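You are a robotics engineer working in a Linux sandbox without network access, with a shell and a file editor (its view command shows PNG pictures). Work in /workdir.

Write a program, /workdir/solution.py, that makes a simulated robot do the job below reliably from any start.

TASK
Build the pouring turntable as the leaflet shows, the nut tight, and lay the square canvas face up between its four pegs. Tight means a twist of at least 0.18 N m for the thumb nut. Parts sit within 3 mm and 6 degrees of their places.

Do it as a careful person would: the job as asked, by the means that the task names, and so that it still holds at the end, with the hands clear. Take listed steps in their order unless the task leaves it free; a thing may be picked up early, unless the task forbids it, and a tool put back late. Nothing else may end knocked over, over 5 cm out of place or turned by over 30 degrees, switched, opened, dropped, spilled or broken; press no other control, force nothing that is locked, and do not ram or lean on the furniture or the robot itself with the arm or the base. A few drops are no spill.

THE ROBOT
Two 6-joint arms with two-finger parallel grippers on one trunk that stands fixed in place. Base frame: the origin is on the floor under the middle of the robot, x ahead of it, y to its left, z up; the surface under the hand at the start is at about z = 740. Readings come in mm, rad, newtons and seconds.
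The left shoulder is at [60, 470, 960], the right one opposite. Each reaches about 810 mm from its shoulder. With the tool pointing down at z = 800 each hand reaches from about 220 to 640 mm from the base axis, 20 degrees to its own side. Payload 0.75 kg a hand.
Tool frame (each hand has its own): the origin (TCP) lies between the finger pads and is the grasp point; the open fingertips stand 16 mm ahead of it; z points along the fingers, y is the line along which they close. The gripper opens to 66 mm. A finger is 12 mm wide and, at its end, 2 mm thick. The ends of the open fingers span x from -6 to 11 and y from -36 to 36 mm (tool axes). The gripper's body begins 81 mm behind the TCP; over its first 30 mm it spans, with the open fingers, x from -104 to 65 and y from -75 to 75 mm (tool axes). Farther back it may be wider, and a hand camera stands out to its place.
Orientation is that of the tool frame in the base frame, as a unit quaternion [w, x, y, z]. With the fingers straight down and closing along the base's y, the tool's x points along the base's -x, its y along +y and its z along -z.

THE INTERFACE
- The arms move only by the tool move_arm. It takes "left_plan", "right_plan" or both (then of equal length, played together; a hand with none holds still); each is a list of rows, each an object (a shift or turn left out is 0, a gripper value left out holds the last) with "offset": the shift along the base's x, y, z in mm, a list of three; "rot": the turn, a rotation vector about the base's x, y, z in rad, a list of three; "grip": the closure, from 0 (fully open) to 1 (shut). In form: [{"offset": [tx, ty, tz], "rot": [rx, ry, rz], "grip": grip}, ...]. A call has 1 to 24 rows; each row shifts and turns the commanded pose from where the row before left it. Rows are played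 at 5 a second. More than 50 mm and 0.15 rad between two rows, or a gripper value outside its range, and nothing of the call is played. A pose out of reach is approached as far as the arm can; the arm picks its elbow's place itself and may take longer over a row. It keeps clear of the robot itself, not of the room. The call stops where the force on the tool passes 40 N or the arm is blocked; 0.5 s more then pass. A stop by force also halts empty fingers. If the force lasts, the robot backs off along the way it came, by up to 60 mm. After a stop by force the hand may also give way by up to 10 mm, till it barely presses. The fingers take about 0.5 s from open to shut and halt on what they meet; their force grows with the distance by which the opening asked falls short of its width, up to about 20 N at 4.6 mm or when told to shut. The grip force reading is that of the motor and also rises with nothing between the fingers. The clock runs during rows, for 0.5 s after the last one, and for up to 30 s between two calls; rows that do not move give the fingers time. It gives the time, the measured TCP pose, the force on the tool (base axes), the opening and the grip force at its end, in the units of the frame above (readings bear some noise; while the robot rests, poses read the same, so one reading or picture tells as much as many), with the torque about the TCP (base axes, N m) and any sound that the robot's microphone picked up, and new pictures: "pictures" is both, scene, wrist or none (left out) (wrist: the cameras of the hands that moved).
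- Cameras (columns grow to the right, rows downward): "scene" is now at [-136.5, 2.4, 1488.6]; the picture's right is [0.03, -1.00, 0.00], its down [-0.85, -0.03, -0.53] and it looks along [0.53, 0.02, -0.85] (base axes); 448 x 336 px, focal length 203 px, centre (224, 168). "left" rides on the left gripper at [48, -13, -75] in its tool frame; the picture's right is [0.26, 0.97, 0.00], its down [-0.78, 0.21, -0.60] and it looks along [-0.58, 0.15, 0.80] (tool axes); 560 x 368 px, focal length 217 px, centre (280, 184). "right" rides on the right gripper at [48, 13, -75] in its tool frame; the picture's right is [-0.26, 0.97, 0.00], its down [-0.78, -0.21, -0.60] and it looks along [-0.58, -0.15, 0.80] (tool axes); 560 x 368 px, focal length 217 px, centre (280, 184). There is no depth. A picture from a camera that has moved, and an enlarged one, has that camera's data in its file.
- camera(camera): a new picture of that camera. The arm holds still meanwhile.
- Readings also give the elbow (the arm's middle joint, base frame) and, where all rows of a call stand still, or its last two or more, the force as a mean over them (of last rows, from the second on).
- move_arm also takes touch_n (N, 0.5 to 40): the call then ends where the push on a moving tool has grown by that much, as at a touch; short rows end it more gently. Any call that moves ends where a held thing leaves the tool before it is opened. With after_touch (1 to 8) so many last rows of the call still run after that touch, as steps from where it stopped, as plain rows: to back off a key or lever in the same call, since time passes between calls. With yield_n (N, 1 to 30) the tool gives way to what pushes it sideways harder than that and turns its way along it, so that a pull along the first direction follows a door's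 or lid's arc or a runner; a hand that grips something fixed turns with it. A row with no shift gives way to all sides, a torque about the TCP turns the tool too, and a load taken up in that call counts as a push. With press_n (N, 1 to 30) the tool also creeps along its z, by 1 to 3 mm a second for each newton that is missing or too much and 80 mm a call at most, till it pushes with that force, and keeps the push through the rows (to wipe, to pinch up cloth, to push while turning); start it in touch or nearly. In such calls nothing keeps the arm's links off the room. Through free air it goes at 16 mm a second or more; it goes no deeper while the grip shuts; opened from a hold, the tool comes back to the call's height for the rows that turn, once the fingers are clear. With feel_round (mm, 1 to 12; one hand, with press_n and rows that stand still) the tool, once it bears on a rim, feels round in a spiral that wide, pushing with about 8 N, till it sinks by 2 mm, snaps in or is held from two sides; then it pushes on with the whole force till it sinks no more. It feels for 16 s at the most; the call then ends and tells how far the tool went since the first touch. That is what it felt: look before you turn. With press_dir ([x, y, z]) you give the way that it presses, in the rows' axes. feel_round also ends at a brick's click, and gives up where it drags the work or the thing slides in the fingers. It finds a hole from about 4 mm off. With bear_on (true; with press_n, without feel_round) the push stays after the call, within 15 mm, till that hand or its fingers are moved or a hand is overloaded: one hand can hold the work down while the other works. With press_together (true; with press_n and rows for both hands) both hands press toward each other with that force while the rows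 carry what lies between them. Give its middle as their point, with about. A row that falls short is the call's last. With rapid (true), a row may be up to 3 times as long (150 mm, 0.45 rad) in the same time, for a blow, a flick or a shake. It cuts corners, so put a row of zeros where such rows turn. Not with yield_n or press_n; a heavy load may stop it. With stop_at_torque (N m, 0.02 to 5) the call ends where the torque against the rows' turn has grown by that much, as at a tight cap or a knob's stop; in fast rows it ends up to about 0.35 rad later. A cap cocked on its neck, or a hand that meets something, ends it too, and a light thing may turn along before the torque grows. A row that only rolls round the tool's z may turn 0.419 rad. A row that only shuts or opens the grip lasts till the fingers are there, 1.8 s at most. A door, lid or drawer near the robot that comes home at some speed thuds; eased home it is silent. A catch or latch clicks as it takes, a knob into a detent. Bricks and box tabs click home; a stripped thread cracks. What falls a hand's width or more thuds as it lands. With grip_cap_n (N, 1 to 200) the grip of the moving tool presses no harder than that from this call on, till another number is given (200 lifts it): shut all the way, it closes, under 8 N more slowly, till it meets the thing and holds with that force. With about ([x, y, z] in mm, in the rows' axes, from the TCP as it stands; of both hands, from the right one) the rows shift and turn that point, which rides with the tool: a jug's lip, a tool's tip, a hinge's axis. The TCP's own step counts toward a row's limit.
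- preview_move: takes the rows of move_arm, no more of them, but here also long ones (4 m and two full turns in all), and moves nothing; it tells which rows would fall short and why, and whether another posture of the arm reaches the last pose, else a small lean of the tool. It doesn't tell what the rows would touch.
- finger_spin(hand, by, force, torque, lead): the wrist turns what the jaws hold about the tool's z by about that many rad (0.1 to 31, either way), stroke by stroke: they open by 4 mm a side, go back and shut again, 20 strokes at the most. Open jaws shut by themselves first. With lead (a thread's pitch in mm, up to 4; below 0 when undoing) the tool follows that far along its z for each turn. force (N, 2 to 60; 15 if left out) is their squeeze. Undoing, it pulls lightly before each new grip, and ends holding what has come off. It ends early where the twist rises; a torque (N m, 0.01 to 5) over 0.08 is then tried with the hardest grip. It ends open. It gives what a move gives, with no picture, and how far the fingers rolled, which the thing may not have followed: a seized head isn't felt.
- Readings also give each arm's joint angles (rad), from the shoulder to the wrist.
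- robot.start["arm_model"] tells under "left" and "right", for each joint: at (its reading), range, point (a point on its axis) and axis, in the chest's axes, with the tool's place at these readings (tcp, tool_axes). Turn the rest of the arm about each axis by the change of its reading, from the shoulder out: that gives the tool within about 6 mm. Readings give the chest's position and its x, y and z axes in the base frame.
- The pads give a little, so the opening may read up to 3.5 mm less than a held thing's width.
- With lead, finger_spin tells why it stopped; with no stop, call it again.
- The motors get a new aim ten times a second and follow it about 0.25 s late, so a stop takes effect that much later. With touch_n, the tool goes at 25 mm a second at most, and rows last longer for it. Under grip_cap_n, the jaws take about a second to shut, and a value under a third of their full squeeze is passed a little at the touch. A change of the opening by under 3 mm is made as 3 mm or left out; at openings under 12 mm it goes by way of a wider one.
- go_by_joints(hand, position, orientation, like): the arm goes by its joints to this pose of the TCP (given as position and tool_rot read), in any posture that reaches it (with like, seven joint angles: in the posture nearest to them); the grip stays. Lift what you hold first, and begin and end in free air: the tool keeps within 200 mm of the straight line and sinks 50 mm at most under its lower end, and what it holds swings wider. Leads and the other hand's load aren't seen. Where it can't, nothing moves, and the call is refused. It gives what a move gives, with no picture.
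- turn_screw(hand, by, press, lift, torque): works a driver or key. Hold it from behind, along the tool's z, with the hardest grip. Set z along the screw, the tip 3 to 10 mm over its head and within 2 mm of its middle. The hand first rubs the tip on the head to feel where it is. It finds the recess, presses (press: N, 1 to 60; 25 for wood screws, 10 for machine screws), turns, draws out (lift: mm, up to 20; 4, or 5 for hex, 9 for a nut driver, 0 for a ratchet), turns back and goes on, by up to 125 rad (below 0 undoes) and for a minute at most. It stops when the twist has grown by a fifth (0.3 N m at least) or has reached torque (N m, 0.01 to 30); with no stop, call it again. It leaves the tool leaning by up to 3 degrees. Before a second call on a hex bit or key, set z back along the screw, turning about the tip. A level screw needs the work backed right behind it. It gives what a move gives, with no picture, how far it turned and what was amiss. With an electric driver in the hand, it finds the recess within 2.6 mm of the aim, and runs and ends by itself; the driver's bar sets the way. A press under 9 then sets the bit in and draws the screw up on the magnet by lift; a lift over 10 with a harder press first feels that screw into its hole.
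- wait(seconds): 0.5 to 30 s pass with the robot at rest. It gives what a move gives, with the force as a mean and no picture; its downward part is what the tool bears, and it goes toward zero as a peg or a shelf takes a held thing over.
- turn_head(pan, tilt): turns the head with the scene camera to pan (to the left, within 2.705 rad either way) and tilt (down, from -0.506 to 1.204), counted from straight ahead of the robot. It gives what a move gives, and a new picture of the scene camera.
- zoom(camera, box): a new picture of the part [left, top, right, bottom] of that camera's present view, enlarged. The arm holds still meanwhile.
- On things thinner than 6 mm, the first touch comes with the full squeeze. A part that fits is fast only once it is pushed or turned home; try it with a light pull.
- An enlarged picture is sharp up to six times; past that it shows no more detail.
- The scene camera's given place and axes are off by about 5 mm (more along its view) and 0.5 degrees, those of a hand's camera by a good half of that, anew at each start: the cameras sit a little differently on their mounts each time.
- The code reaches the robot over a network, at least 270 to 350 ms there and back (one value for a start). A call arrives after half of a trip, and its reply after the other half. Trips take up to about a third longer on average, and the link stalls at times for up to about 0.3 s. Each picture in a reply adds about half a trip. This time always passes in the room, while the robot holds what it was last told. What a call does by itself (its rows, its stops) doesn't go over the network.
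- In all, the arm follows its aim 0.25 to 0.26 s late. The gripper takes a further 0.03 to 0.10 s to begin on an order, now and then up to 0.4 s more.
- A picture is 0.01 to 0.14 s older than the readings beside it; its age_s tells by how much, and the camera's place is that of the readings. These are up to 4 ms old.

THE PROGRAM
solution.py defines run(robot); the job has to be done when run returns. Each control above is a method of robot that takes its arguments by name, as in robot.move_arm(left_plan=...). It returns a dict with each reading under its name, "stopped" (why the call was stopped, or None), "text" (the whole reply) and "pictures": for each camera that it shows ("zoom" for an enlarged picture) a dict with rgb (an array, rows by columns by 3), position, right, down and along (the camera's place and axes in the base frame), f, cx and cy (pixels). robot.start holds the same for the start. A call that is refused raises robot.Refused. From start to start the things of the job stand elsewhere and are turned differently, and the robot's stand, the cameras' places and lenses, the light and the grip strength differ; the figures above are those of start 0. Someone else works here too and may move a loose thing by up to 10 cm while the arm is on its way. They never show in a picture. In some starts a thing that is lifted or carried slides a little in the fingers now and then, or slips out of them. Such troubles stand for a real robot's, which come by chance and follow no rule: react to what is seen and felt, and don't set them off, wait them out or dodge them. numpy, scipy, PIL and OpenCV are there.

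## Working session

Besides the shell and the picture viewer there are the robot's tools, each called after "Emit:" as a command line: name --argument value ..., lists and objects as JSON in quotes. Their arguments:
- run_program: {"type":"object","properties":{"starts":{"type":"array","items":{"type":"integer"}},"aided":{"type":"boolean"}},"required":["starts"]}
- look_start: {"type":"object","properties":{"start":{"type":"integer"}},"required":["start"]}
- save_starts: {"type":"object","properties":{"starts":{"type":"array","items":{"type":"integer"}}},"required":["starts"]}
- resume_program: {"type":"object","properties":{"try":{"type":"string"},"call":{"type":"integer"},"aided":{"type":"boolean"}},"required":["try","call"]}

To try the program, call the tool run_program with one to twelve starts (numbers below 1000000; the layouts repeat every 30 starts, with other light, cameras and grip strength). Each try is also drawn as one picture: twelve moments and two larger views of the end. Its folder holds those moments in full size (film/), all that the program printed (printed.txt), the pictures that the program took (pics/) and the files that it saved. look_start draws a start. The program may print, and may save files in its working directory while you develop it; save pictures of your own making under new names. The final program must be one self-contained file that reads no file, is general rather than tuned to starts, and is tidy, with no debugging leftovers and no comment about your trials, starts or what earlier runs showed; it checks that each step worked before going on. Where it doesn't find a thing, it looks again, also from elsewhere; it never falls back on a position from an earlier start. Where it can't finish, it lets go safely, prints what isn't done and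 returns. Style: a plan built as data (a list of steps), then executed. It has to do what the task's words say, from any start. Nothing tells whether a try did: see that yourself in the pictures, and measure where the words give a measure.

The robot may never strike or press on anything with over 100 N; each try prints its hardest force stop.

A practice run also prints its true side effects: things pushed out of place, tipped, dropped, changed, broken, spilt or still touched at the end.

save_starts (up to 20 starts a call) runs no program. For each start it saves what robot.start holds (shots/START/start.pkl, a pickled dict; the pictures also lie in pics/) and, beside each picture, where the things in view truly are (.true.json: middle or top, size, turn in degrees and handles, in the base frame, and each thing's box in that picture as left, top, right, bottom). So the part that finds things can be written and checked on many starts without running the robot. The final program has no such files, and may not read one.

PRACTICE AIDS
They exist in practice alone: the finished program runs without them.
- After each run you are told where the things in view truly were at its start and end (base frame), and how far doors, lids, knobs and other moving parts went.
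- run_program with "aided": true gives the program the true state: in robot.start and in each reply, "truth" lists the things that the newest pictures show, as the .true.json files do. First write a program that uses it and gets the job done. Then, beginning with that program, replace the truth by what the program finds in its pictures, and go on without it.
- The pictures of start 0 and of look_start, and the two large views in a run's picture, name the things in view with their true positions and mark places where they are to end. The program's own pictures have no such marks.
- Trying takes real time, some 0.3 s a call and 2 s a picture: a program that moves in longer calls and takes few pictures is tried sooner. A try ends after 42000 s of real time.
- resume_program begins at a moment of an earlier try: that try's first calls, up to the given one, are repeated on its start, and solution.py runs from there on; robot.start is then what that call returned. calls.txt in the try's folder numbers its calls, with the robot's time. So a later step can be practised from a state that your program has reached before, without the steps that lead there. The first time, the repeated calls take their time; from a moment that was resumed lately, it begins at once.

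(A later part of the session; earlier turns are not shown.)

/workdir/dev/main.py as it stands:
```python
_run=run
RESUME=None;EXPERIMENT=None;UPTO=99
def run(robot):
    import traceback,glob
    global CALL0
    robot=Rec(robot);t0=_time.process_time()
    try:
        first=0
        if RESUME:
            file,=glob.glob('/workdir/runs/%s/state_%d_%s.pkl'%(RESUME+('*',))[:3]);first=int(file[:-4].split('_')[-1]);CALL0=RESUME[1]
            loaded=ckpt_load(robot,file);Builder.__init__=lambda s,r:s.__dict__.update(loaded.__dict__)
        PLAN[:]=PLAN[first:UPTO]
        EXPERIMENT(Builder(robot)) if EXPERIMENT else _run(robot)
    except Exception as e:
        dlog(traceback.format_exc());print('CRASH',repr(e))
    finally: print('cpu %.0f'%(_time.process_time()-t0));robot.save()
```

```bash
cd /workdir && cat src/70_bench.py
```

```text
# ---------------------------------------------------------------- the bench

# The things in the order in which they are sought, each with what it is laid out on, and how high.
STOCK = [("canvas", None, 40), ("foot", None, 0), ("leaflet", None, 0), ("blue arm", None, 0), ("pink arm", None, 0),
         ("peg block", None, 0), ("washer board", None, 0), ("hub", None, 0), ("bearing", None, 0),
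         *[("peg", "peg block", 4)] * 4, ("nut", "washer board", 8), ("washer", "washer board", 16)]
TOPPLERS = ("hub", "peg")
SMALL_PARTS = ("hub", "bearing", "peg", "nut", "washer")
LANDINGS = ("washer board", "peg block", "foot", "pink arm", "blue arm", "canvas")      # what those may fall on

# Where the left hand looks from, mirrored for the right: x, y, yaw, lean.
LOOKOUTS = [(330, 300, -1.1, 0.0), (300, 200, 0.0, 0.55), (340, 200, 0.9, -0.2), (300, 20, 0.0, 0.55),
            (300, 380, 0.0, 0.55), (450, 300, 1.57, 0.3), (450, 150, 1.57, 0.3), (450, 150, -1.57, 0.3)]


def tool_pose(point, yaw=0.0, lean=0.0):
    """The tool with its pads at a point, turned by yaw and leaning about its closing axis."""
    return pose(t=point) @ turn_z(yaw) @ turn_y(math.pi + lean) @ pose(t=-PAD)


def shows_notch(name, T):
    """Whether a cross arm at this pose has its notch up."""
    return (name == "blue arm") == (tilt(T) < math.pi / 2)


def footprint(thing, T):
    return apply(T, shape_points(thing.shape))


class Room:
    """The things as obstacles, where they are now."""

    def __init__(self, world, skip=(), also=()):
        self.things = [(thing, thing.pose, inverse(thing.pose)) for thing in world.things
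                       if thing.known and not thing.makes_way and thing not in skip or thing in also]

    def distances(self, points, within=60.0):
        """From each point to the nearest thing, up to within."""
        least = np.full(len(points), within)
        for thing, T, back in self.things:
            near = ((points - T[:3, 3]) ** 2).sum(1) < (math.hypot(thing.shape.radius, thing.shape.height) + within) ** 2
            if near.any():
                local = apply(back, points[near])
                least[near] = np.min([least[near]] + [solid.distance(local) for solid in thing.shape.solids], 0)
        return least

    def clearance(self, hand, q, cloud):
        """The room that a hand has to spare at these joint angles."""
        points, margins = cloud
        true = apply(hand.true_pose(q), points)
        spare = np.min([self.distances(true, 40.0), true[:, 2] - TABLE, true[:, 1] - WALL], 0) - margins
        as_read = apply(hand.kinematics.tool(q), points) - (0, 0, TABLE)
        return min(spare.min(), SHAPES["deck"].solids[0].distance(as_read).min() - 3)


class Bench:
    """Keeps track of all that stands on the table, and moves the hands among it."""

    def __init__(self, robot):
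        self.robot, self.world = robot, World()
        self.left, self.right = self.hands = [Hand(self.world, robot, side) for side in SIDES]
        head = Frame(self.world, None, np.eye(4), np.zeros(6))
        self.scene = Camera(self.world, robot, "scene", head, np.eye(4), [4, 4, 7, 0.009, 0.009, 0.009])
        self.stock = {Thing(self.world, name, SHAPES[name]): laid_out for name, *laid_out in STOCK}
        self.deck, self.stand, self.rib, self.stud = (Thing(self.world, name, SHAPES[name])
                                                      for name in ("deck", "stand", "rib", "stud"))
        self.world.put(self.deck, None, shift(z=TABLE), np.zeros(6))
        self.calibrated = False
        self.front = None       # how far ahead the table begins
        self.leads = []         # names and poses of what may be a missing thing
        self.decoys = []        # those at which a close look showed none
        self.suspects = set()   # the things that may have fallen, since a hand was at them or they look amiss
        self.canvas_way = None  # the tool's poses when it had lifted the canvas, and when it gripped it
        self.doubted = {}       # whether a thing that went astray has yet to be seen plainly

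    def __getitem__(self, name):
        return self.all(name)[0]

    def all(self, name):
        return [thing for thing in self.stock if thing.name == name]

    def free_hands(self):
        return [hand for hand in self.hands if hand.gripper.makes_way]

    def empty_hands(self):
        return [hand for hand in self.free_hands() if not hand.held]

    def other(self, hand):
        return self.left if hand is self.right else self.right

    def occupant(self, name, seat):
        return next((thing for thing in self.all(name)
                     if thing.parent is seat.base and apart(thing.local, seat.place) < 10), None)

    def in_block(self, peg):
        return abs(peg.pose[2, 3] - TABLE - 4) < 2.5 and tilt(peg.pose) < 0.1

    def forget(self, thing):
        thing.parent, thing.known = None, False

    def lose(self, thing):
        """Forgets where a thing is, and notes the place under it as the first one to search."""
        self.leads.append((thing.name, shift(z=min(0, TABLE + 60 - thing.pose[2, 3])) @ thing.pose))
        self.forget(thing)

    def is_on_rib(self, T):
        return self.rib.known and np.linalg.norm(T[:3, 3] - apply(self.rib.pose, (0, 0, 8))) < 7

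    def is_on_turntable(self, thing):
        return thing.pose[2, 3] > TABLE + 55 and apart(thing.pose, self["foot"].pose) < 115

    def way_out(self, thing, T):
        """The way to lift a thing from this pose, for each mm of height: aslant if the canvas hangs over it."""
        canvas, points = self["canvas"], footprint(thing, T)
        if not canvas.known or T[2, 3] > canvas.pose[2, 3] - 10:
            return UP
        outward = (T[:3, 3] - canvas.pose[:3, 3]) * (1, 1, 0) / max(apart(T, canvas.pose), 1)
        for way in UP + np.outer((0, 0.8, 1.2, 1.6), outward):
            lifted = np.vstack([points + height * way for height in range(10, 50, 5)])
            if canvas.shape.solids[0].distance(apply(inverse(canvas.pose), lifted)).min() > 6:
                break
        return way

    def misleads(self, name, T):
        return sum(name == other and apart(T, place) < 20 for other, place in self.decoys)

    def missing(self):
        return [thing for thing in self.stock if not thing.known and thing.name != "leaflet"]

    # ------------------------------------------------------------ seeing

    def look(self, hand, *wanted, close_up=False):
        """Takes a picture with a hand's camera; tells how the things fit it."""
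        part = None
        if close_up:
            points = np.vstack([footprint(thing, thing.pose) for thing in wanted])
            part = hand.camera.frame_points(points, 30)
        self.view = hand.camera.shoot(part)
        self.world.fit(self.view, hand.gripper)
        return self.study(self.view, wanted)

    def study(self, view, wanted=()):
        """Fits the known things to a picture, the wanted ones last and with more care."""
        eye = view.camera.pose[:3, 3]
        size = {thing: view.focal * min(thing.shape.radius, 50) / np.linalg.norm(thing.pose[:3, 3] - eye)
                for thing in self.stock if thing.known and thing.name != "leaflet"}
        for thing in size:
            if thing.parent is None:
                self.world.loosen(thing, [0.1, 0.1, 0, 0, 0, 0.001 * bool(thing.shape.period)])
        self.world.align(view, [thing for thing in size if size[thing] > 5])
        others = sorted((thing for thing in size if size[thing] > 9 and thing not in wanted), key=size.get, reverse=True)
        matches = {thing: self.world.fit(view, thing) for thing in others}
        if self["hub"].parent is self["foot"] and view.camera is not self.scene:
            self.world.put(self.stud, self["hub"], np.eye(4), np.zeros(6))
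            self.world.loosen(self["hub"], [0.1, 0.1, 0, 0.002, 0.002, 0])
            matches[self.stud] = self.world.fit(view, self.stud)
            self.forget(self.stud)
        return matches | {thing: self.fit_with_care(view, thing) for thing in wanted}

    def fit_with_care(self, view, thing):
        """Fits a thing, and takes it to have moved a little if it then fits clearly better."""
        plain = self.world.fit(view, thing, commit=False)
        if plain.seen > 0.2 and (plain.score < 0.62 or not plain):
            before = self.world.covariance.copy()
            if any(thing is hand.held for hand in self.hands):
                self.world.loosen(thing, [3, 0.3, 3, 0.02, 0.15, 0.03], inverse(thing.local) @ pose(t=PAD))
            elif thing.parent is None:
                self.world.loosen(thing, [5, 5, 0.5, 0.003, 0.003, 0.1 * bool(thing.shape.period)])
            elif thing.name in (*ARMS, "peg", "canvas"):
                self.let_spin(0.15)
            loose = self.world.fit(view, thing, commit=False)
            if not loose or loose.score < max(0.5, plain.score + 0.08 * bool(plain)):
                self.world.covariance = before
        return self.world.fit(view, thing)

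    def let_spin(self, angle):
        """Allows for the turntable having turned by about this much."""
        if self["blue arm"].parent is self["hub"]:
            self.world.loosen(self["blue arm"], [0, 0, 0, 0, 0, angle])

    def level_turntable(self):
        """Takes the turntable, which tips a little under a hand, to stand level again, turned as it is."""
        for thing in (self[name] for name in ("hub", *ARMS) if self[name].root is self["foot"]):
            self.world.put(thing, thing.parent, shift(z=thing.local[2, 3]) @ turn_z(heading(thing.local)),
                           [0.2, 0.2, 0.15, 0.003, 0.003, 0.006 * bool(thing.shape.period)])
        self.let_spin(0.04)

    def place_at(self, thing, T, level):
        """Takes a thing to be near a pose; level is whether it stands flat there."""
        keyed = bool(thing.shape.period)
        spread = [0.4, 0.003, 0.003, 0.08 * keyed] if level else [1.5 + 3 * keyed, 0.1, 0.1, 0.2]
        middle = pose(t=apply(T, (0, 0, thing.shape.height / 2)))
        self.world.put(thing, None, T, [25, 25, *spread], inverse(T) @ middle)

    def landings(self, thing):
        """What a thing may be on, likeliest first, each with the height at which it is then."""
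        name, level = self.stock[thing]
        places = [(self[name] if name else None, TABLE + level), (None, TABLE)]
        if thing.name in SMALL_PARTS:
            places += [(self[other], apply(self[other].pose, (0, 0, SHAPES[other].face[2] - 5 * (other == "foot")))[2])
                       for other in LANDINGS if other == name or thing in self.suspects]
        elif thing.name in ARMS and thing in self.suspects:
            places += [(None, TABLE + rise) for rise in (8, 18, 29, 41, 54)]
        return [(support, z) for support, z in dict.fromkeys(places) if support is None or support.known]

    def propped_guesses(self, view, arm, z):
        """Poses in which a close picture may show a cross arm on its edge or on other things, at this height."""
        slope = math.asin((z - TABLE - 4) / 100)
        return [(T @ shift(z=9) @ turn_y(pitch) @ turn_x(roll) @ shift(z=-7), False)
                for T in self.world.candidates(view, arm, z - 2, None)[:1] if view.is_near(T)
                for pitch in ((0, slope, -slope) if slope > 0.1 else (0,)) for roll in np.arange(8) * math.pi / 4]

    def hovering(self, arm, T):
        """How far a cross arm at this pose lacks something to bear either of its halves."""
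        room, points = Room(self.world, [arm]), lattice((-100, 100, 41), (-15, 15, 4), (0, 14, 3))
        true = apply(T, points)
        gaps = np.minimum(room.distances(true), true[:, 2] - TABLE)
        return max(0, max(gaps[side * points[:, 0] > -6].min() for side in (1, -1)) - 2)

    def guesses(self, view, thing, support, z, former):
        """Poses in which a picture may show a thing at this height, each with whether it lies flat."""
        shape, thing.known = thing.shape, False
        if thing.name in ARMS and z > TABLE:
            return self.propped_guesses(view, thing, z)
        places = self.world.candidates(view, thing, z, support)
        places += [T for T in former if shape.colour in METALS and abs(T[2, 3] - z) < 2 and tilt(T) < 0.1]
        guesses = [(T, support is not self["foot"]) for T in places]
        yaws = np.arange(0, 6.2, shape.period or math.pi / 6)
        may_lie = thing.name in TOPPLERS or thing in self.suspects
        for angle in shape.rests if may_lie and abs(z - TABLE - 4) > 1 else ():
            rest = lying(shape, angle)
            rise = apply(rest, (0, 0, shape.middle))[2] - (shape.middle if shape.period else shape.face[2])
            guesses += [(shift(z=-rise) @ T @ turn_z(yaw) @ rest, angle == math.pi)
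                        for T in self.world.candidates(view, thing, z + rise, support)[:2]
                        if view.is_near(T) or thing.name in TOPPLERS for yaw in yaws]
        middle = lambda T: apply(inverse(support.pose) @ T, (0, 0, shape.height / 2))[:2]
        return [(T, level) for T, level in guesses if support is None or support.shape.covers(*middle(T), 5)]

    def discover(self, views, thing, former=()):
        """Seeks a thing all over these pictures and at its former poses, and takes the pose that fits best."""
        wide = 6.5 if thing.name == "hub" else 3        # its colour merges with its shadow
        keyed = bool(thing.shape.period)
        stretch = 3 if thing.name in ARMS and thing in self.suspects else 1     # an end of it may be hidden
        searches = {True: [wide * stretch, wide, 0, 0, 0, 0.04 * keyed],
                    False: [2.5 * stretch, 2.5, 2.5, 0.1, 0.1 - 0.06 * keyed, 0.04 * keyed]}
        half = min(thing.shape.face[:2]) / 2
        core = lattice((-half, half, 3), (-half, half, 3), [max(4, thing.shape.middle)] * 2 + [1])
        most, best, leads = 0.4, None, []
        for support, z in self.landings(thing):
            bearers = [self["hub"], self["washer"]] if z > TABLE + 60 else []
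            room = Room(self.world, [support, self.rib, self.stand, self.deck, *bearers]
                        + [other for other in self.stock if other.root is thing])
            is_free = lambda T, overlap: thing.name == "leaflet" or (
                room.distances(footprint(thing, T)).min() > -overlap and room.distances(apply(T, core)).min() > -2.5)
            for view in views if most <= 0.55 else ():
                for T, level in self.guesses(view, thing, support, z, former):
                    if not is_free(T, 10):
                        continue
                    self.place_at(thing, T, level)
                    match = self.world.fit(view, thing, searches[level], commit=False)
                    merit = match.score - 0.1 if thing.name == "leaflet" else match.score * math.sqrt(match.seen)
                    merit -= (0.04 if keyed else 0.12) * (not level)
                    merit -= 0.2 * (not view.is_near(T)) * self.misleads(thing.name, T)
                    if match and thing.name in ARMS and not thing.is_rolled:
                        evidence = self.world.notch_evidence(view, thing, match.pose)
                        evidence *= 1 if shows_notch(thing.name, T) else -1
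                        merit += 0.6 * min(0, evidence - 0.2 * (tilt(T) > 1))
                    if match and thing.name in ARMS and not level:
                        merit -= 0.02 * min(self.hovering(thing, match.pose), 10)
                    HYPO.append((thing.name, merit, bool(match), level, z, match.pose))
                    leads.append((merit, T))
                    if match and merit > most and is_free(match.pose, 5):
                        most, best = merit, (view, T, level)
        thing.known = False
        if best:
            seen_in, T, level = best
            dlog('  merit', round(most, 2), 'tilt', round(math.degrees(tilt(T))))
            self.place_at(thing, T, level)
            whole = self.world.fit(seen_in, thing, searches[level]).seen > 0.7
            plain = whole and seen_in.is_near(T)
            for view in views:
                if view is not seen_in:
                    self.world.fit(view, thing)
            self.add_support(thing)
            self.doubted[thing] = most < 0.6 or (not plain if self.calibrated else keyed and not whole)
            if plain:
                self.decoys = [(name, place) for name, place in self.decoys if name != thing.name or apart(place, T) > 20]
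        elif leads:
            self.leads.append((thing.name, max(leads, key=lambda lead: lead[0])[1]))

    def examine(self, thing):
        """Finds out from close by on what a thing is, and whether it stands or how it lies."""
        T = thing.pose
        self.suspects.add(thing)
        try:
            for _ in range(4):
                hand = self.watch([thing], 125 + 0.5 * thing.shape.radius, self.empty_hands())
                if not self.stop_rolling(hand, thing):
                    break
                T = thing.pose
        finally:
            self.forget(thing)
        part = hand.camera.frame_points(footprint(thing, T), 45)
        self.look(hand)
        self.discover([self.view, hand.camera.shoot(part)], thing, [T])
        if not thing.known or apart(thing.pose, T) > 20:
            self.decoys.append((thing.name, T))

    def find_rolling(self, hand, near):
        """Where a peg near this pose is that keeps on moving, and its step from picture to picture; else None."""
        spots, was_moving = hand.camera.shoot().yellow_spots(near), False
        for _ in range(4):
            self.robot.wait(seconds=0.5)
            earlier, spots = spots, hand.camera.shoot().yellow_spots(near)
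            steps = [min((spot - other for other in earlier), key=np.linalg.norm, default=spot) for spot in spots]
            moving = [(spot, step) for spot, step in zip(spots, steps) if 2 < np.linalg.norm(step) < 30]
            dlog('   spots', np.array(spots).round().tolist(), moving)
            if moving and was_moving:
                return max(moving, key=lambda one: np.linalg.norm(one[1]))
            if all(np.linalg.norm(step) <= 2 for step in steps):
                break
            was_moving = bool(moving)
        return None

    def stop_rolling(self, hand, peg):
        """If a peg has fallen over and rolls away, sets the fingertips in its path; tells whether it did."""
        rolling = peg.name == "peg" and not hand.held and self.find_rolling(hand, peg.pose)
        if not rolling:
            return False
        (spot, step), room, cloud = rolling, Room(self.world, [peg]), hand.cloud(0)
        reach, facing = 22 * step / np.linalg.norm(step), heading(hand.tool.pose @ turn_y(math.pi))
        self.place_at(peg, shift(*spot, TABLE), True)
        for count, lean, yaw in itertools.product((6, 5, 4), (0.2, -0.2, 0.5, -0.5), (0, 0.8, -0.8, 1.6, -1.6)):
            stop = np.clip(spot + reach + count * step, (self.front, -548), (790, 548))
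            T = tool_pose((*stop, TABLE + 10), facing + yaw, lean)
            if strain(hand, room, cloud, T) < BARELY:
                dlog('   block', stop, count, lean, yaw)
                self.travel(hand, shift(z=35) @ T, 0)
                hand.go(T, speed=20)
                self.robot.wait(seconds=8)      # till the peg has come to rest against them
                self.place_at(peg, shift(*(stop - reach), TABLE), True)
                hand.rise(45)
                return True
        return False

    def follow_leads(self):
        """Takes a close look at each place that may hold a missing thing."""
        while self.leads:
            name, T = self.leads.pop(0)
            thing = next((thing for thing in self.missing() if thing.name == name), None)
            if thing and self.misleads(name, T) < 2:
                dlog('  lead', name, T[:3, 3].round())
                self.place_at(thing, T, True)
                count = len(self.decoys)
                with contextlib.suppress(Trouble):
                    self.examine(thing)
                if not thing.known and len(self.decoys) == count:
                    self.decoys.append((name, T))

    def find_turntable(self, views):
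        """Finds by its cross arms where the turntable stands, and how far it has turned."""
        foot, blue, search = self["foot"], self["blue arm"], [3, 3, 0, 0, 0, 0.04]
        arms = [self[name] for name in ARMS if self[name].root is foot]
        before, covariance = self.world.snapshot(), self.world.covariance.copy()
        self.world.loosen(foot, [8, 8, 0, 0, 0, 0])
        self.let_spin(0.1)
        most, best = 0.4, None
        for view, arm in itertools.product(views, arms):
            for T in self.world.candidates(view, arm, arm.pose[2, 3], foot):
                blue.local = blue.local @ turn_z(wrap(heading(T) - heading(arm.pose), math.pi))
                foot.local = shift(*(T[:2, 3] - arm.pose[:2, 3])) @ foot.local
                matches = [self.world.fit(view, one, search, commit=False) for one in arms]
                merit = min(bool(match) * match.score * math.sqrt(match.seen) for match in matches)
                if merit > most:
                    most, best = merit, (view, self.world.snapshot())
                self.world.restore(before)
        dlog('  turntable', round(most, 2), bool(best))
        if best is None:
            self.world.covariance = covariance
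            return
        self.world.restore(best[1])
        for arm in arms:
            self.world.fit(best[0], arm, search)

    def add_support(self, thing):
        """Notes the stand under the canvas and the rib under the washer, which are hard to see."""
        x, y, z = thing.pose[:3, 3]
        if thing.name == "canvas" and z > TABLE + 30 and not self.stand.known:
            yaw = math.pi / 2 + wrap(heading(thing.pose), math.pi / 2)
            self.world.put(self.stand, None, shift(x, y, TABLE) @ turn_z(yaw), np.zeros(6))
        if thing.name == "washer" and abs(z - TABLE - 16) < 3 and not self.rib.known:
            self.world.put(self.rib, None, shift(x, y, z - 8) @ turn_z(heading(self["washer board"].pose)), np.zeros(6))

    def review(self, views):
        """Gives up the places of the things that these pictures do not bear out."""
        matches = [pair for view in views for pair in self.study(view).items()]
        amiss = {thing for thing, match in matches if match.seen > (0.3 if thing.name in ("foot", *ARMS) else 0.7)}
        amiss -= {thing for thing, match in matches if match and match.score > 0.47}
        if self["blue arm"].parent is self["hub"] and amiss & {self["foot"], self["blue arm"]}:
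            self.find_turntable(views)
            amiss.discard(self["foot"])
        for thing in self.stock:
            if thing in amiss and thing.parent is None:
                self.lose(thing)

    def survey(self):
        """Looks over the whole table, with the hands' cameras too while something is missing."""
        self.park_both()
        picture = self.robot.turn_head(pan=0, tilt=1.0)["pictures"]["scene"]
        self.scene.note(camera_pose(picture))
        parts = [self.scene.frame_points([(x, y + aside, TABLE) for x in (210, 720) for aside in (-170, 170)], 0)
                 for y in (300, 0, -300)]
        views = [self.scene.shoot(part) for part in parts]
        self.review(views)
        for thing in self.stock:
            if not thing.known:
                self.discover(views, thing)
        if not self.calibrated:
            for hand, (lookout, gap) in itertools.product(self.hands, zip(LOOKOUTS, (66, 35, 15))):
                self.look_out(hand, *lookout, gap)
            self.front, self.calibrated = self.scene.view_of(picture).table_front(), True
            dlog('  front', self.front)
        self.follow_leads()
        for hand, lookout in itertools.product(self.empty_hands(), LOOKOUTS[1:]):
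            if self.missing():
                self.look_out(hand, *lookout, hand.OPEN)
                self.follow_leads()
        self.park_both()

    def look_out(self, hand, x, y, yaw, lean, gap):
        T = tool_pose((x, y * hand.sign, 920), yaw * hand.sign, lean)
        if hand.joints_for(T) is not None:
            self.make_way(hand)
            self.travel(hand, T, gap)
            self.look(hand)
            for thing in self.missing():
                self.discover([self.view], thing)

    def watch(self, things, distance, hands):
        """Brings the best of these hands to where its camera sees the things."""
        hand, where = plan_view(self, hands, things, distance)
        self.make_way(hand)
        self.travel(hand, where, hand.OPEN)
        return hand

    # ------------------------------------------------------------ moving

    def travel(self, hand, goal, gap=None):
        """Takes a hand to a pose through free air, no higher and no farther round than is needed."""
        here, start, end = hand.tool.pose, hand.arm.q, hand.joints_for(goal)
        if end is None:
            raise Trouble(f"the {hand.side} hand does not reach there")
        room = Room(self.world, [hand.held], [self.other(hand).gripper])
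        cloud = hand.cloud(max(hand.arm.gap, gap or 0), hand.held)
        enough = min(12, *(room.clearance(hand, q, cloud) - 1 for q in (start, end)))
        best, most = None, min(enough, 0) - 2
        for (out, back), rise in itertools.product(((0, 0), (0, 90), (90, 0)), (0, 25, 50, 80, 120, 170)):
            ends = here @ shift(z=-out), goal @ shift(z=-back)
            top = max(T[2, 3] for T in ends) + rise
            up, over = (shift(z=top - T[2, 3]) @ T for T in ends)
            stops = [q for q in map(hand.joints_toward, [ends[0]] * bool(out) + [up, over] + [ends[1]] * bool(back))
                     if q is not None]
            way = [q for a, b in itertools.pairwise([start, *stops, end])
                   for q in np.linspace(a, b, 2 + int(np.abs(b - a).max() / 0.04))[1:]]
            spare = min(room.clearance(hand, q, cloud) for q in way)
            if spare > most:
                best, most = stops, spare
            if most >= enough:
                break
        if best is None:
            raise NoWay(f"no free way for the {hand.side} hand")
        hand.follow([q for q in best for _ in range(2)] + [end], gap=gap)

    def make_way(self, hand):
        """Parks the other hand, unless it is busy; this one first if it bars the way."""
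        if self.other(hand).gripper.makes_way:
            try:
                self.park(self.other(hand))
            except NoWay:
                self.park(hand)
                self.park(self.other(hand))

    def park_both(self):
        self.make_way(self.right)
        self.park(self.right)

    def park(self, hand):
        """Takes a hand out of the way; with the canvas, which is kept level, back to where it lifted it."""
        goal = self.canvas_way[0] if hand.held is self["canvas"] else tool_pose((330, 450 * hand.sign, 970))
        if np.linalg.norm(hand.tool.pose[:3, 3] - goal[:3, 3]) > 50:
            self.travel(hand, goal)
```

```bash
cd /workdir && cat dev/lg.sh dev/disc.py dev/build.sh dev/drop.py; grep -n "" runs/091_start0/printed.txt | awk -F: '{print}' | grep -v slid | sed -n '/#330/,$p' | cut -c1-230 | head -150
```

```text
#!/bin/bash
# lg.sh run [from-pattern] [width]
sed -n "/${2:-== put the thrust}/,\$p" /workdir/runs/$1/log.txt | grep -v "^  File\|^     *[~^]\|^    [a-zA-Z]\|Traceback" | sed 's/stopped in row //; s/; the commanded pose is now the measured one//; s/, or is held from two sides//' | cut -c1-${3:-230}
"""disc.py glob... : the present discover() on dumped searches"""
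import sys,pickle,glob,time,os
from multiprocessing import Pool
from PIL import Image
sys.path.insert(0,'/workdir');import solution as S
from solution import *
S.OVERLAY=False;S.DUMP=()
class R: start=None;log=[0];pics=0
def load(file):
    B=S.ckpt_load(R,file);b=B.bench;meta=pickle.load(open(file[:-4]+'.meta','rb'));d=os.path.dirname(file)
    pics=sorted((f for f in glob.glob(d+'/pics/*.png') if '/000_' not in f),key=lambda f:int(f.split('/')[-1].split('_')[0]))
    S.REC=R;R.truth=meta['truth'];views=[]
    for pic,cam,f,c,g in meta['views']:
        v=View(dict(rgb=np.array(Image.open(pics[pic-1]).convert('RGB')),f=f,cx=c[0]+.5,cy=c[1]+.5),{'scene':b.scene,'left':b.left.camera,'right':b.right.camera}[cam]);v.gains=g;views.append(v)
    return b,views,list(b.stock)[int(file[:-4].split('_')[-1])],meta
def one(file):
    b,views,thing,meta=load(file);S.LOG.clear();t=time.time()
    b.discover(views,thing,meta['former'])
    merit=next((l.strip() for l in S.LOG if 'merit' in l),'')
    return f"{file[5:-4]} {views[0].camera.name[0]} {time.time()-t:.0f}s {merit} {'D' if thing.known and b.doubted.get(thing) else ''} {S.LOG[-1][10:][:int(os.environ.get('W',60))]} | {S.tr(thing.name) if thing.name!='peg' else ''}"
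if __name__=='__main__':
    files=sorted(f for g in sys.argv[1:] for f in glob.glob(g))
    with Pool(os.cpu_count()) as p:
        for l in p.imap(one,files): print(l,flush=True)
#!/bin/bash
# build.sh "extra python" [experiment file]
cd /workdir; cat src/*.py dev/rec.py dev/ckpt.py dev/main.py $2 > solution.py; echo "$1" >> solution.py; python3 -c "import solution" && python3 -m pyflakes solution.py 2>/dev/null | head

# ---- practice only: lets carried things go on the way
DROPS={};_left={}
_travel=Bench.travel
def travel(self,hand,goal,gap=None):
    global _rng
    if '_rng' not in globals(): _rng=np.random.default_rng(int(abs(self['foot'].pose[1,3]*977)+SEED));_left.update({k:int(v)+(_rng.random()<v%1) for k,v in DROPS.items()})
    if not (hand.held and _left.get(hand.held.name) and apart(goal,self['foot'].pose)<120 and apart(goal,hand.tool.pose)>60): return _travel(self,hand,goal,gap)
    play=hand.arm.play
    def dropping(rows,**options):
        k=int(_rng.integers(1,len(rows)));_left[hand.held.name]-=1
        rows=rows[:k]+[dict(rows[k],grip=float(max(0,1-(hand.arm.gap+12)/66)))]
        play(rows);play([{},{'grip':1.0},{}]);dlog('INJECT',hand.held.name,k,hand.tool.pose[:3,3].round())
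        return 'the held thing left the tool'
    hand.arm.play=dropping
    try: _travel(self,hand,goal,gap)
    finally: del hand.arm.play
Bench.travel=travel
SEED=0
```

```bash
cd /workdir && ls runs/091_start0 | head -60 | tr '\n' ' '; grep -v slid runs/091_start0/log.txt | grep -v "^  File\|^     *[~^]\|^    [a-zA-Z]\|Traceback" | sed -n '/^#33[0-9]/,$p' | cut -c1-210 | head -150
```

```text
calls.txt disc_0153_3.meta disc_0153_3.pkl disc_0157_3.meta disc_0157_3.pkl disc_0181_3.meta disc_0181_3.pkl disc_0185_3.meta disc_0185_3.pkl disc_0208_3.meta disc_0208_3.pkl disc_0212_3.meta disc_0212_3.pkl disc_0258_4.meta disc_0258_4.pkl disc_0294_4.meta disc_0294_4.pkl disc_0298_4.meta disc_0298_4.pkl disc_0319_4.meta disc_0319_4.pkl disc_0323_4.meta disc_0323_4.pkl disc_0349_4.meta disc_0349_4.pkl disc_0353_4.meta disc_0353_4.pkl disc_0356_4.meta disc_0356_4.pkl disc_0360_4.meta disc_0360_4.pkl disc_0364_4.meta disc_0364_4.pkl disc_0368_4.meta disc_0368_4.pkl disc_0370_4.meta disc_0370_4.pkl disc_0372_4.meta disc_0372_4.pkl disc_0374_4.meta disc_0374_4.pkl disc_0376_4.meta disc_0376_4.pkl disc_0378_4.meta disc_0378_4.pkl disc_0380_4.meta disc_0380_4.pkl disc_0383_4.meta disc_0383_4.pkl disc_0387_4.meta disc_0387_4.pkl disc_0391_4.meta disc_0391_4.pkl disc_0395_4.meta disc_0395_4.pkl disc_0401_4.meta disc_0401_4.pkl disc_0405_4.meta disc_0405_4.pkl disc_0407_4.meta #330 pic85 right: *pink arm 0.75/1.8(1.4,-0.1,0.1)
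   left [-0.12  0.6   1.59]
INJECT pink arm 14 [388. -45. 873.]
!! TROUBLE the right hand was stopped: the held thing left the tool
== recover
#349 pic89 scene: 
#349 pic89 scene: foot 0.63/0.8(1.5,0.6,0.2)
#349 pic89 scene: foot 0.36/0.6(1.5,0.6,0.2)
  discover pink arm None  (0, 0):0.12!
  lead pink arm [374. -16. 800.]
#352 pic90 right: foot 0.43/1.2(1.1,0.5,0.2), hub! 0.03/0.2, stud! 0.00/0.0
  discover pink arm None  (0, 0):0.30
  lead pink arm [453. -57. 740.]
#355 pic92 right: foot! 0.28/0.9(1.1,0.4,0.2), hub! 0.15/0.2
  discover pink arm None  (0, 0):0.23 (18, 0):0.24 (18, 1):0.28 (18, 2):0.18! (18, 3):0.16! (18, 4):0.29 (29, 0):0.15 (29, 1):0.25 (29, 2):0.18! (29, 3):0.21! (29, 4):0.17! (41, 0):0.12 (41, 1):0.22! (41, 2):0.
  lead pink arm [411. 108. 740.]
#359 pic94 left: blue arm 0.74/3.1, foot 0.47/0.4(1.4,0.1,0.3)
  discover pink arm None  
  lead pink arm [347. -67. 805.]
#363 pic96 right: foot 0.40/0.5(1.3,0.3,0.3), hub! 0.20/1.0
  discover pink arm None  (0, 0):0.32
  lead pink arm [363. 198. 740.]
#367 pic98 left: foot 0.53/0.6(1.2,0.3,0.3)
  discover pink arm None  
#370 pic100 left: 
  discover pink arm None  
#372 pic101 left: 
  discover pink arm None  
#374 pic102 left: foot 0.63/1.0(1.2,0.3,0.3), hub! 0.16/0.3
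  discover pink arm None  
#376 pic103 left: 
  discover pink arm None  
#378 pic104 left: 
  discover pink arm None  
#380 pic105 left: foot 0.63/1.2(1.1,0.3,0.3)
  discover pink arm None  
#383 pic106 left: foot 0.66/0.7(0.9,0.1,0.3)
  discover pink arm None  (0, 0):0.30
  lead pink arm [ 324. -123.  740.]
#386 pic107 right: foot 0.38/0.6(1.0,0.3,0.3)
  discover pink arm None  (0, 0):0.04! (8, 0):0.08! (8, 4):0.10!
  lead pink arm [ 354. -153.  762.]
#390 pic109 right: foot! 0.33/0.9(1.1,0.3,0.3)
  discover pink arm None  (0, 0):0.25! (18, 0):0.07! (18, 1):0.07! (18, 2):0.03! (18, 3):0.05! (18, 4):0.03! (29, 0):0.08! (29, 1):0.09! (29, 2):0.11! (29, 3):0.09! (29, 4):0.05!
  lead pink arm [422. -47. 771.]
#394 pic111 right: foot 0.40/0.8(1.2,0.2,0.3), hub! 0.24/0.9
  discover pink arm None  (0, 0):0.33!
  lead pink arm [249.  90. 740.]
#400 pic113 left: foot 0.61/1.0(1.1,0.2,0.3)
  discover pink arm None  
#405 pic115 right: 
  discover pink arm None  
#407 pic116 right: 
  discover pink arm None  
#409 pic117 right: foot 0.45/0.7(1.2,0.1,0.3), hub! 0.13/0.6
  discover pink arm None  
#411 pic118 right: 
  discover pink arm None  
#413 pic119 right: 
  discover pink arm None  
#415 pic120 right: foot 0.35/1.6(0.9,0.1,0.3), hub! 0.21/0.2
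  discover pink arm None  
#418 pic121 right: foot 0.47/0.4(1.0,0.1,0.3)
  discover pink arm None  
== put the pink arm across it pink arm
#421 pic122 right: pink arm! 0.13/1.2, *foot 0.35/0.5(1.0,0.1,0.3), *blue arm 0.65/1.1(1.0,0.0,-0.0)
#422 pic123 right: foot 0.42/0.9(1.0,-0.0,0.3), hub! 0.31/0.2, stud! 0.00/0.0, *pink arm! 0.07/1.2(-0.7,29.7,0.9)
   gauge pink arm [0. 0. 0. 0. 0. 0. 0. 0. 0. 0. 0. 0.] NONE pink arm:[373, -47, 817] y-65 t46
  discover pink arm None  (0, 0):0.19!
!! TROUBLE no pink arm is to be found
== recover
#429 pic127 scene: 
#429 pic127 scene: foot 0.63/0.7(1.0,-0.0,0.3)
#429 pic127 scene: foot 0.39/0.3(1.0,-0.1,0.3)
  discover pink arm None  
  lead pink arm [450. 123. 740.]
#431 pic128 left: foot 0.34/0.7(1.1,-0.3,0.3)
  discover pink arm None  
  lead pink arm [453. -57. 740.]
#436 pic130 right: foot! 0.26/0.8(1.1,-0.3,0.3), hub! 0.16/0.4
  discover pink arm None  (0, 0):0.29 (18, 0):0.26 (18, 1):0.22! (18, 2):0.20! (18, 3):0.16! (18, 4):0.30 (29, 0):0.16 (29, 1):0.27 (29, 2):0.20! (29, 3):0.17 (29, 4):0.19! (41, 0):0.17! (41, 1):0.20! (41, 2):0
  lead pink arm [356. -64. 770.]
#440 pic132 right: blue arm! 0.53/2.1, foot 0.48/1.0(1.2,-0.1,0.3), hub! 0.26/0.4, stud! 0.13/2.2
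  discover pink arm None  (0, 0):0.32!
  lead pink arm [309. 348. 740.]
#445 pic134 left: 
  discover pink arm None  
#448 pic136 left: 
  discover pink arm None  
#450 pic137 left: 
  discover pink arm None  
#452 pic138 left: foot 0.59/1.0(1.2,-0.1,0.3), hub! 0.13/0.4
  discover pink arm None  
#454 pic139 left: 
  discover pink arm None  
#456 pic140 left: 
  discover pink arm None  
#458 pic141 left: foot 0.63/1.2(1.2,-0.0,0.3)
  discover pink arm None  
#461 pic142 left: foot 0.68/0.5(1.1,-0.1,0.3)
  discover pink arm None  (0, 0):0.13
  lead pink arm [ 333. -120.  740.]
#464 pic143 right: foot 0.38/0.5(1.1,-0.1,0.3)
  discover pink arm None  (0, 0):0.09! (8, 0):0.05! (8, 4):0.06!
  lead pink arm [ 347. -154.  758.]
#468 pic145 right: foot! 0.31/0.4(1.0,-0.1,0.3)
  discover pink arm None  (0, 0):0.16! (29, 0):0.21! (29, 1):0.18! (29, 2):0.15! (29, 4):0.20! (29, 3):0.12!
  lead pink arm [393. -75. 769.]
#471 pic147 right: foot 0.40/0.4(1.1,-0.2,0.3), hub! 0.06/0.5, stud! 0.00/0.0
  discover pink arm None  (0, 0):0.16! (18, 0):0.19! (18, 1):0.22! (18, 2):0.11! (18, 3):0.13! (18, 4):0.18! (29, 0):0.22! (29, 1):0.22! (29, 2):0.11! (29, 4):0.26! (29, 3):0.09! (41, 2):0.10! (41, 4):0.11! (41
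  lead pink arm [388. -32. 781.]
#475 pic149 right: foot 0.44/1.1(1.1,-0.4,0.3), hub! 0.29/1.1
  discover pink arm None  (0, 0):0.25 (18, 0):0.21! (18, 1):0.22! (18, 2):0.34! (18, 3):0.16! (18, 4):0.21! (29, 0):0.24! (29, 1):0.23! (29, 2):0.27! (29, 4):0.28! (29, 3):0.18! (41, 1):0.19! (41, 2):0.25! (41,
  lead pink arm [347. -13. 801.]
#479 pic151 right: foot 0.41/1.1(1.1,-0.3,0.3), hub! 0.18/0.4, stud! 0.00/0.0
  discover pink arm None  (0, 0):0.33
  lead pink arm [423.  48. 740.]
#483 pic153 left: foot 0.47/0.3(1.1,-0.2,0.3), peg block! 0.23/0.5, peg! 0.12/0.2
  discover pink arm None  
#487 pic155 right: 
  discover pink arm None  
#489 pic156 right: 
  discover pink arm None  
#491 pic157 right: foot 0.56/0.7(1.2,-0.3,0.3), hub! 0.04/0.2
  discover pink arm None  
#493 pic158 right: 
  discover pink arm None  
#495 pic159 right: 
  discover pink arm None  
#497 pic160 right: foot 0.38/1.9(0.9,-0.2,0.3), hub! 0.14/0.5
  discover pink arm None  
#500 pic161 right: foot 0.44/0.3(0.9,-0.2,0.3)
  discover pink arm None  
== put the pink arm across it pink arm
#504 pic162 right: pink arm! 0.28/1.2, hub! 0.28/0.6, *foot 0.56/0.8(1.0,-0.3,0.3), *blue arm 0.69/0.7(0.9,-0.4,0.0)
#505 pic163 right: blue arm 0.59/3.2, foot! 0.13/2.0(0.7,-0.4,0.3), hub! 0.05/0.8, stud! 0.06/1.5, *pink arm! 0.23/1.0(-10.7,29.6,-3.9)
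   gauge pink arm [0. 0. 0. 0. 0. 0. 0. 0. 0. 0. 0. 0.] NONE pink arm:[373, -50, 817] y-59 t46
  discover pink arm None  (0, 0):0.16!
!! TROUBLE no pink arm is to be found
== recover
#513 pic167 scene: 
#513 pic167 scene: foot 0.61/0.8(0.7,-0.4,0.3)
#513 pic167 scene: foot 0.42/0.7(0.7,-0.4,0.3)
  discover pink arm None  
  lead pink arm [ 423. -168.  740.]
#515 pic168 right: foot! 0.22/0.7(0.8,-0.4,0.3), hub! 0.32/1.4
  discover pink arm None  (0, 0):0.17! (8, 0):0.11! (8, 1):0.09! (8, 3):0.06! (8, 4):0.15! (18, 0):0.13! (18, 1):0.12! (18, 2):0.11! (18, 3):0.10! (18, 4):0.18!
  lead pink arm [430. -92. 772.]
#518 pic170 right: foot 0.35/0.8(0.9,-0.3,0.3), hub! 0.33/1.0, stud! 0.30/3.0
  discover pink arm None  (0, 0):0.31!
```

```bash
cd /workdir && grep -v slid runs/091_start0/log.txt | grep -v "^  File\|^     *[~^]\|^    [a-zA-Z]\|Traceback" | tail -8 | cut -c1-250; ls runs/091_start0/pics | sed -n '120,128p'; ls runs/091_start13/pics | tail -4;  grep -v slid runs/091_start13/log.txt | grep -v "^  File\|^     *[~^]\|^    [a-zA-Z]\|Traceback" | grep -A5 "== put the pink" | tail -22 | cut -c1-250; cat dev/mont.py
```

```text
#551 pic186 right: foot 0.36/1.8(0.9,-0.3,0.3), hub! 0.15/0.5
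  discover pink arm None  
#554 pic187 right: foot 0.44/0.3(0.9,-0.2,0.3)
  discover pink arm None  
== put the pink arm across it pink arm
#557 pic188 right: pink arm! 0.15/1.1, hub! 0.02/0.1, *foot 0.56/0.4(0.8,-0.3,0.3), *blue arm 0.56/1.2(1.1,-0.1,-0.0)
#558 pic189 right: foot 0.48/0.4(0.9,-0.2,0.3), hub! 0.01/0.1, stud! 0.00/0.0, *pink arm! 0.08/1.1(-2.2,31.7,-1.4)
   gauge pink arm [0. 0. 0. 0. 0. 0. 0. 0. 0. 0. 0. 0.] [-0.1   0.01 -0.3 ] (-1.9,32.0,-1.4)
252_right.png
259_zoom.json
259_zoom.png
264_zoom.json
264_zoom.png
284_right.json
284_right.png
289_right.json
289_right.png
656_left.json
656_left.png
657_zoom.json
657_zoom.png
!! TROUBLE no pink arm is to be found
== recover
#452 pic130 scene: foot 0.72/1.2(-1.7,-2.3,0.4), hub! 0.46/0.3
--
== put the pink arm across it pink arm
#492 pic148 left: foot 0.34/2.8(-1.0,-2.6,0.4), hub! 0.33/2.5
  discover pink arm None  (0, 0):0.29! (29, 0):0.06! (29, 1):0.11! (29, 2):0.08! (29, 3):0.09! (29, 4):0.06! (41, 0):0.20 (41, 1):0.20 (41, 2):0.18 (41, 3):0.19 (41, 4):0.20! (54, 0):0.21 (54, 1):0.30 (54, 2):0.13! (54, 3):0.29 (54, 4):0.19!
!! TROUBLE no pink arm is to be found
== recover
#502 pic153 scene: foot 0.71/1.2(-1.0,-2.6,0.4), hub! 0.44/0.3
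--
== put the pink arm across it pink arm
#548 pic174 left: pink arm! 0.20/1.7, *foot 0.46/0.5(-1.3,-2.1,0.4), *blue arm 0.63/0.7(-2.1,-1.9,0.2)
#549 pic175 left: foot 0.45/1.3(-1.4,-2.1,0.4), *pink arm! 0.16/1.1(8.7,32.0,-1.2)
   gauge pink arm [0. 0. 0. 0. 0. 0. 0. 0. 0. 0. 0. 0.] NONE pink arm:[282, 36, 817] y144 t46
  discover pink arm None  
!! TROUBLE no pink arm is to be found
--
== put the pink arm across it pink arm
#601 pic200 left: pink arm! 0.23/0.3, *foot 0.53/0.9(-1.7,-2.0,0.4), *blue arm 0.53/1.1(-1.6,-2.0,0.2)
#602 pic201 left: foot 0.55/0.9(-1.7,-2.1,0.4), *pink arm! 0.17/1.3(7.3,34.8,2.3)
   gauge pink arm [0. 0. 0. 0. 0. 0. 0. 0. 0. 0. 0. 0.] [0.01 0.12 0.4 ] (8.6,32.2,-0.4)
import sys,glob
from PIL import Image, ImageDraw
def mont(files,out,cols=3,scale=1.0):
    ims=[Image.open(f).convert('RGB') for f in files]
    W=max(i.size[0] for i in ims);H=max(i.size[1] for i in ims)
    rows=(len(ims)+cols-1)//cols
    M=Image.new('RGB',(W*cols,H*rows))
    for i,im in enumerate(ims):
        ImageDraw.Draw(im).text((3,3),files[i].split('/')[-1][:-4],fill=(0,255,0))
        M.paste(im,((i%cols)*W,(i//cols)*H))
    if scale!=1: M=M.resize((int(M.size[0]*scale),int(M.size[1]*scale)),Image.LANCZOS)
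    M.save(out)
if __name__=='__main__':
    mont(sys.argv[4:],sys.argv[1],int(sys.argv[2]),float(sys.argv[3]))
```

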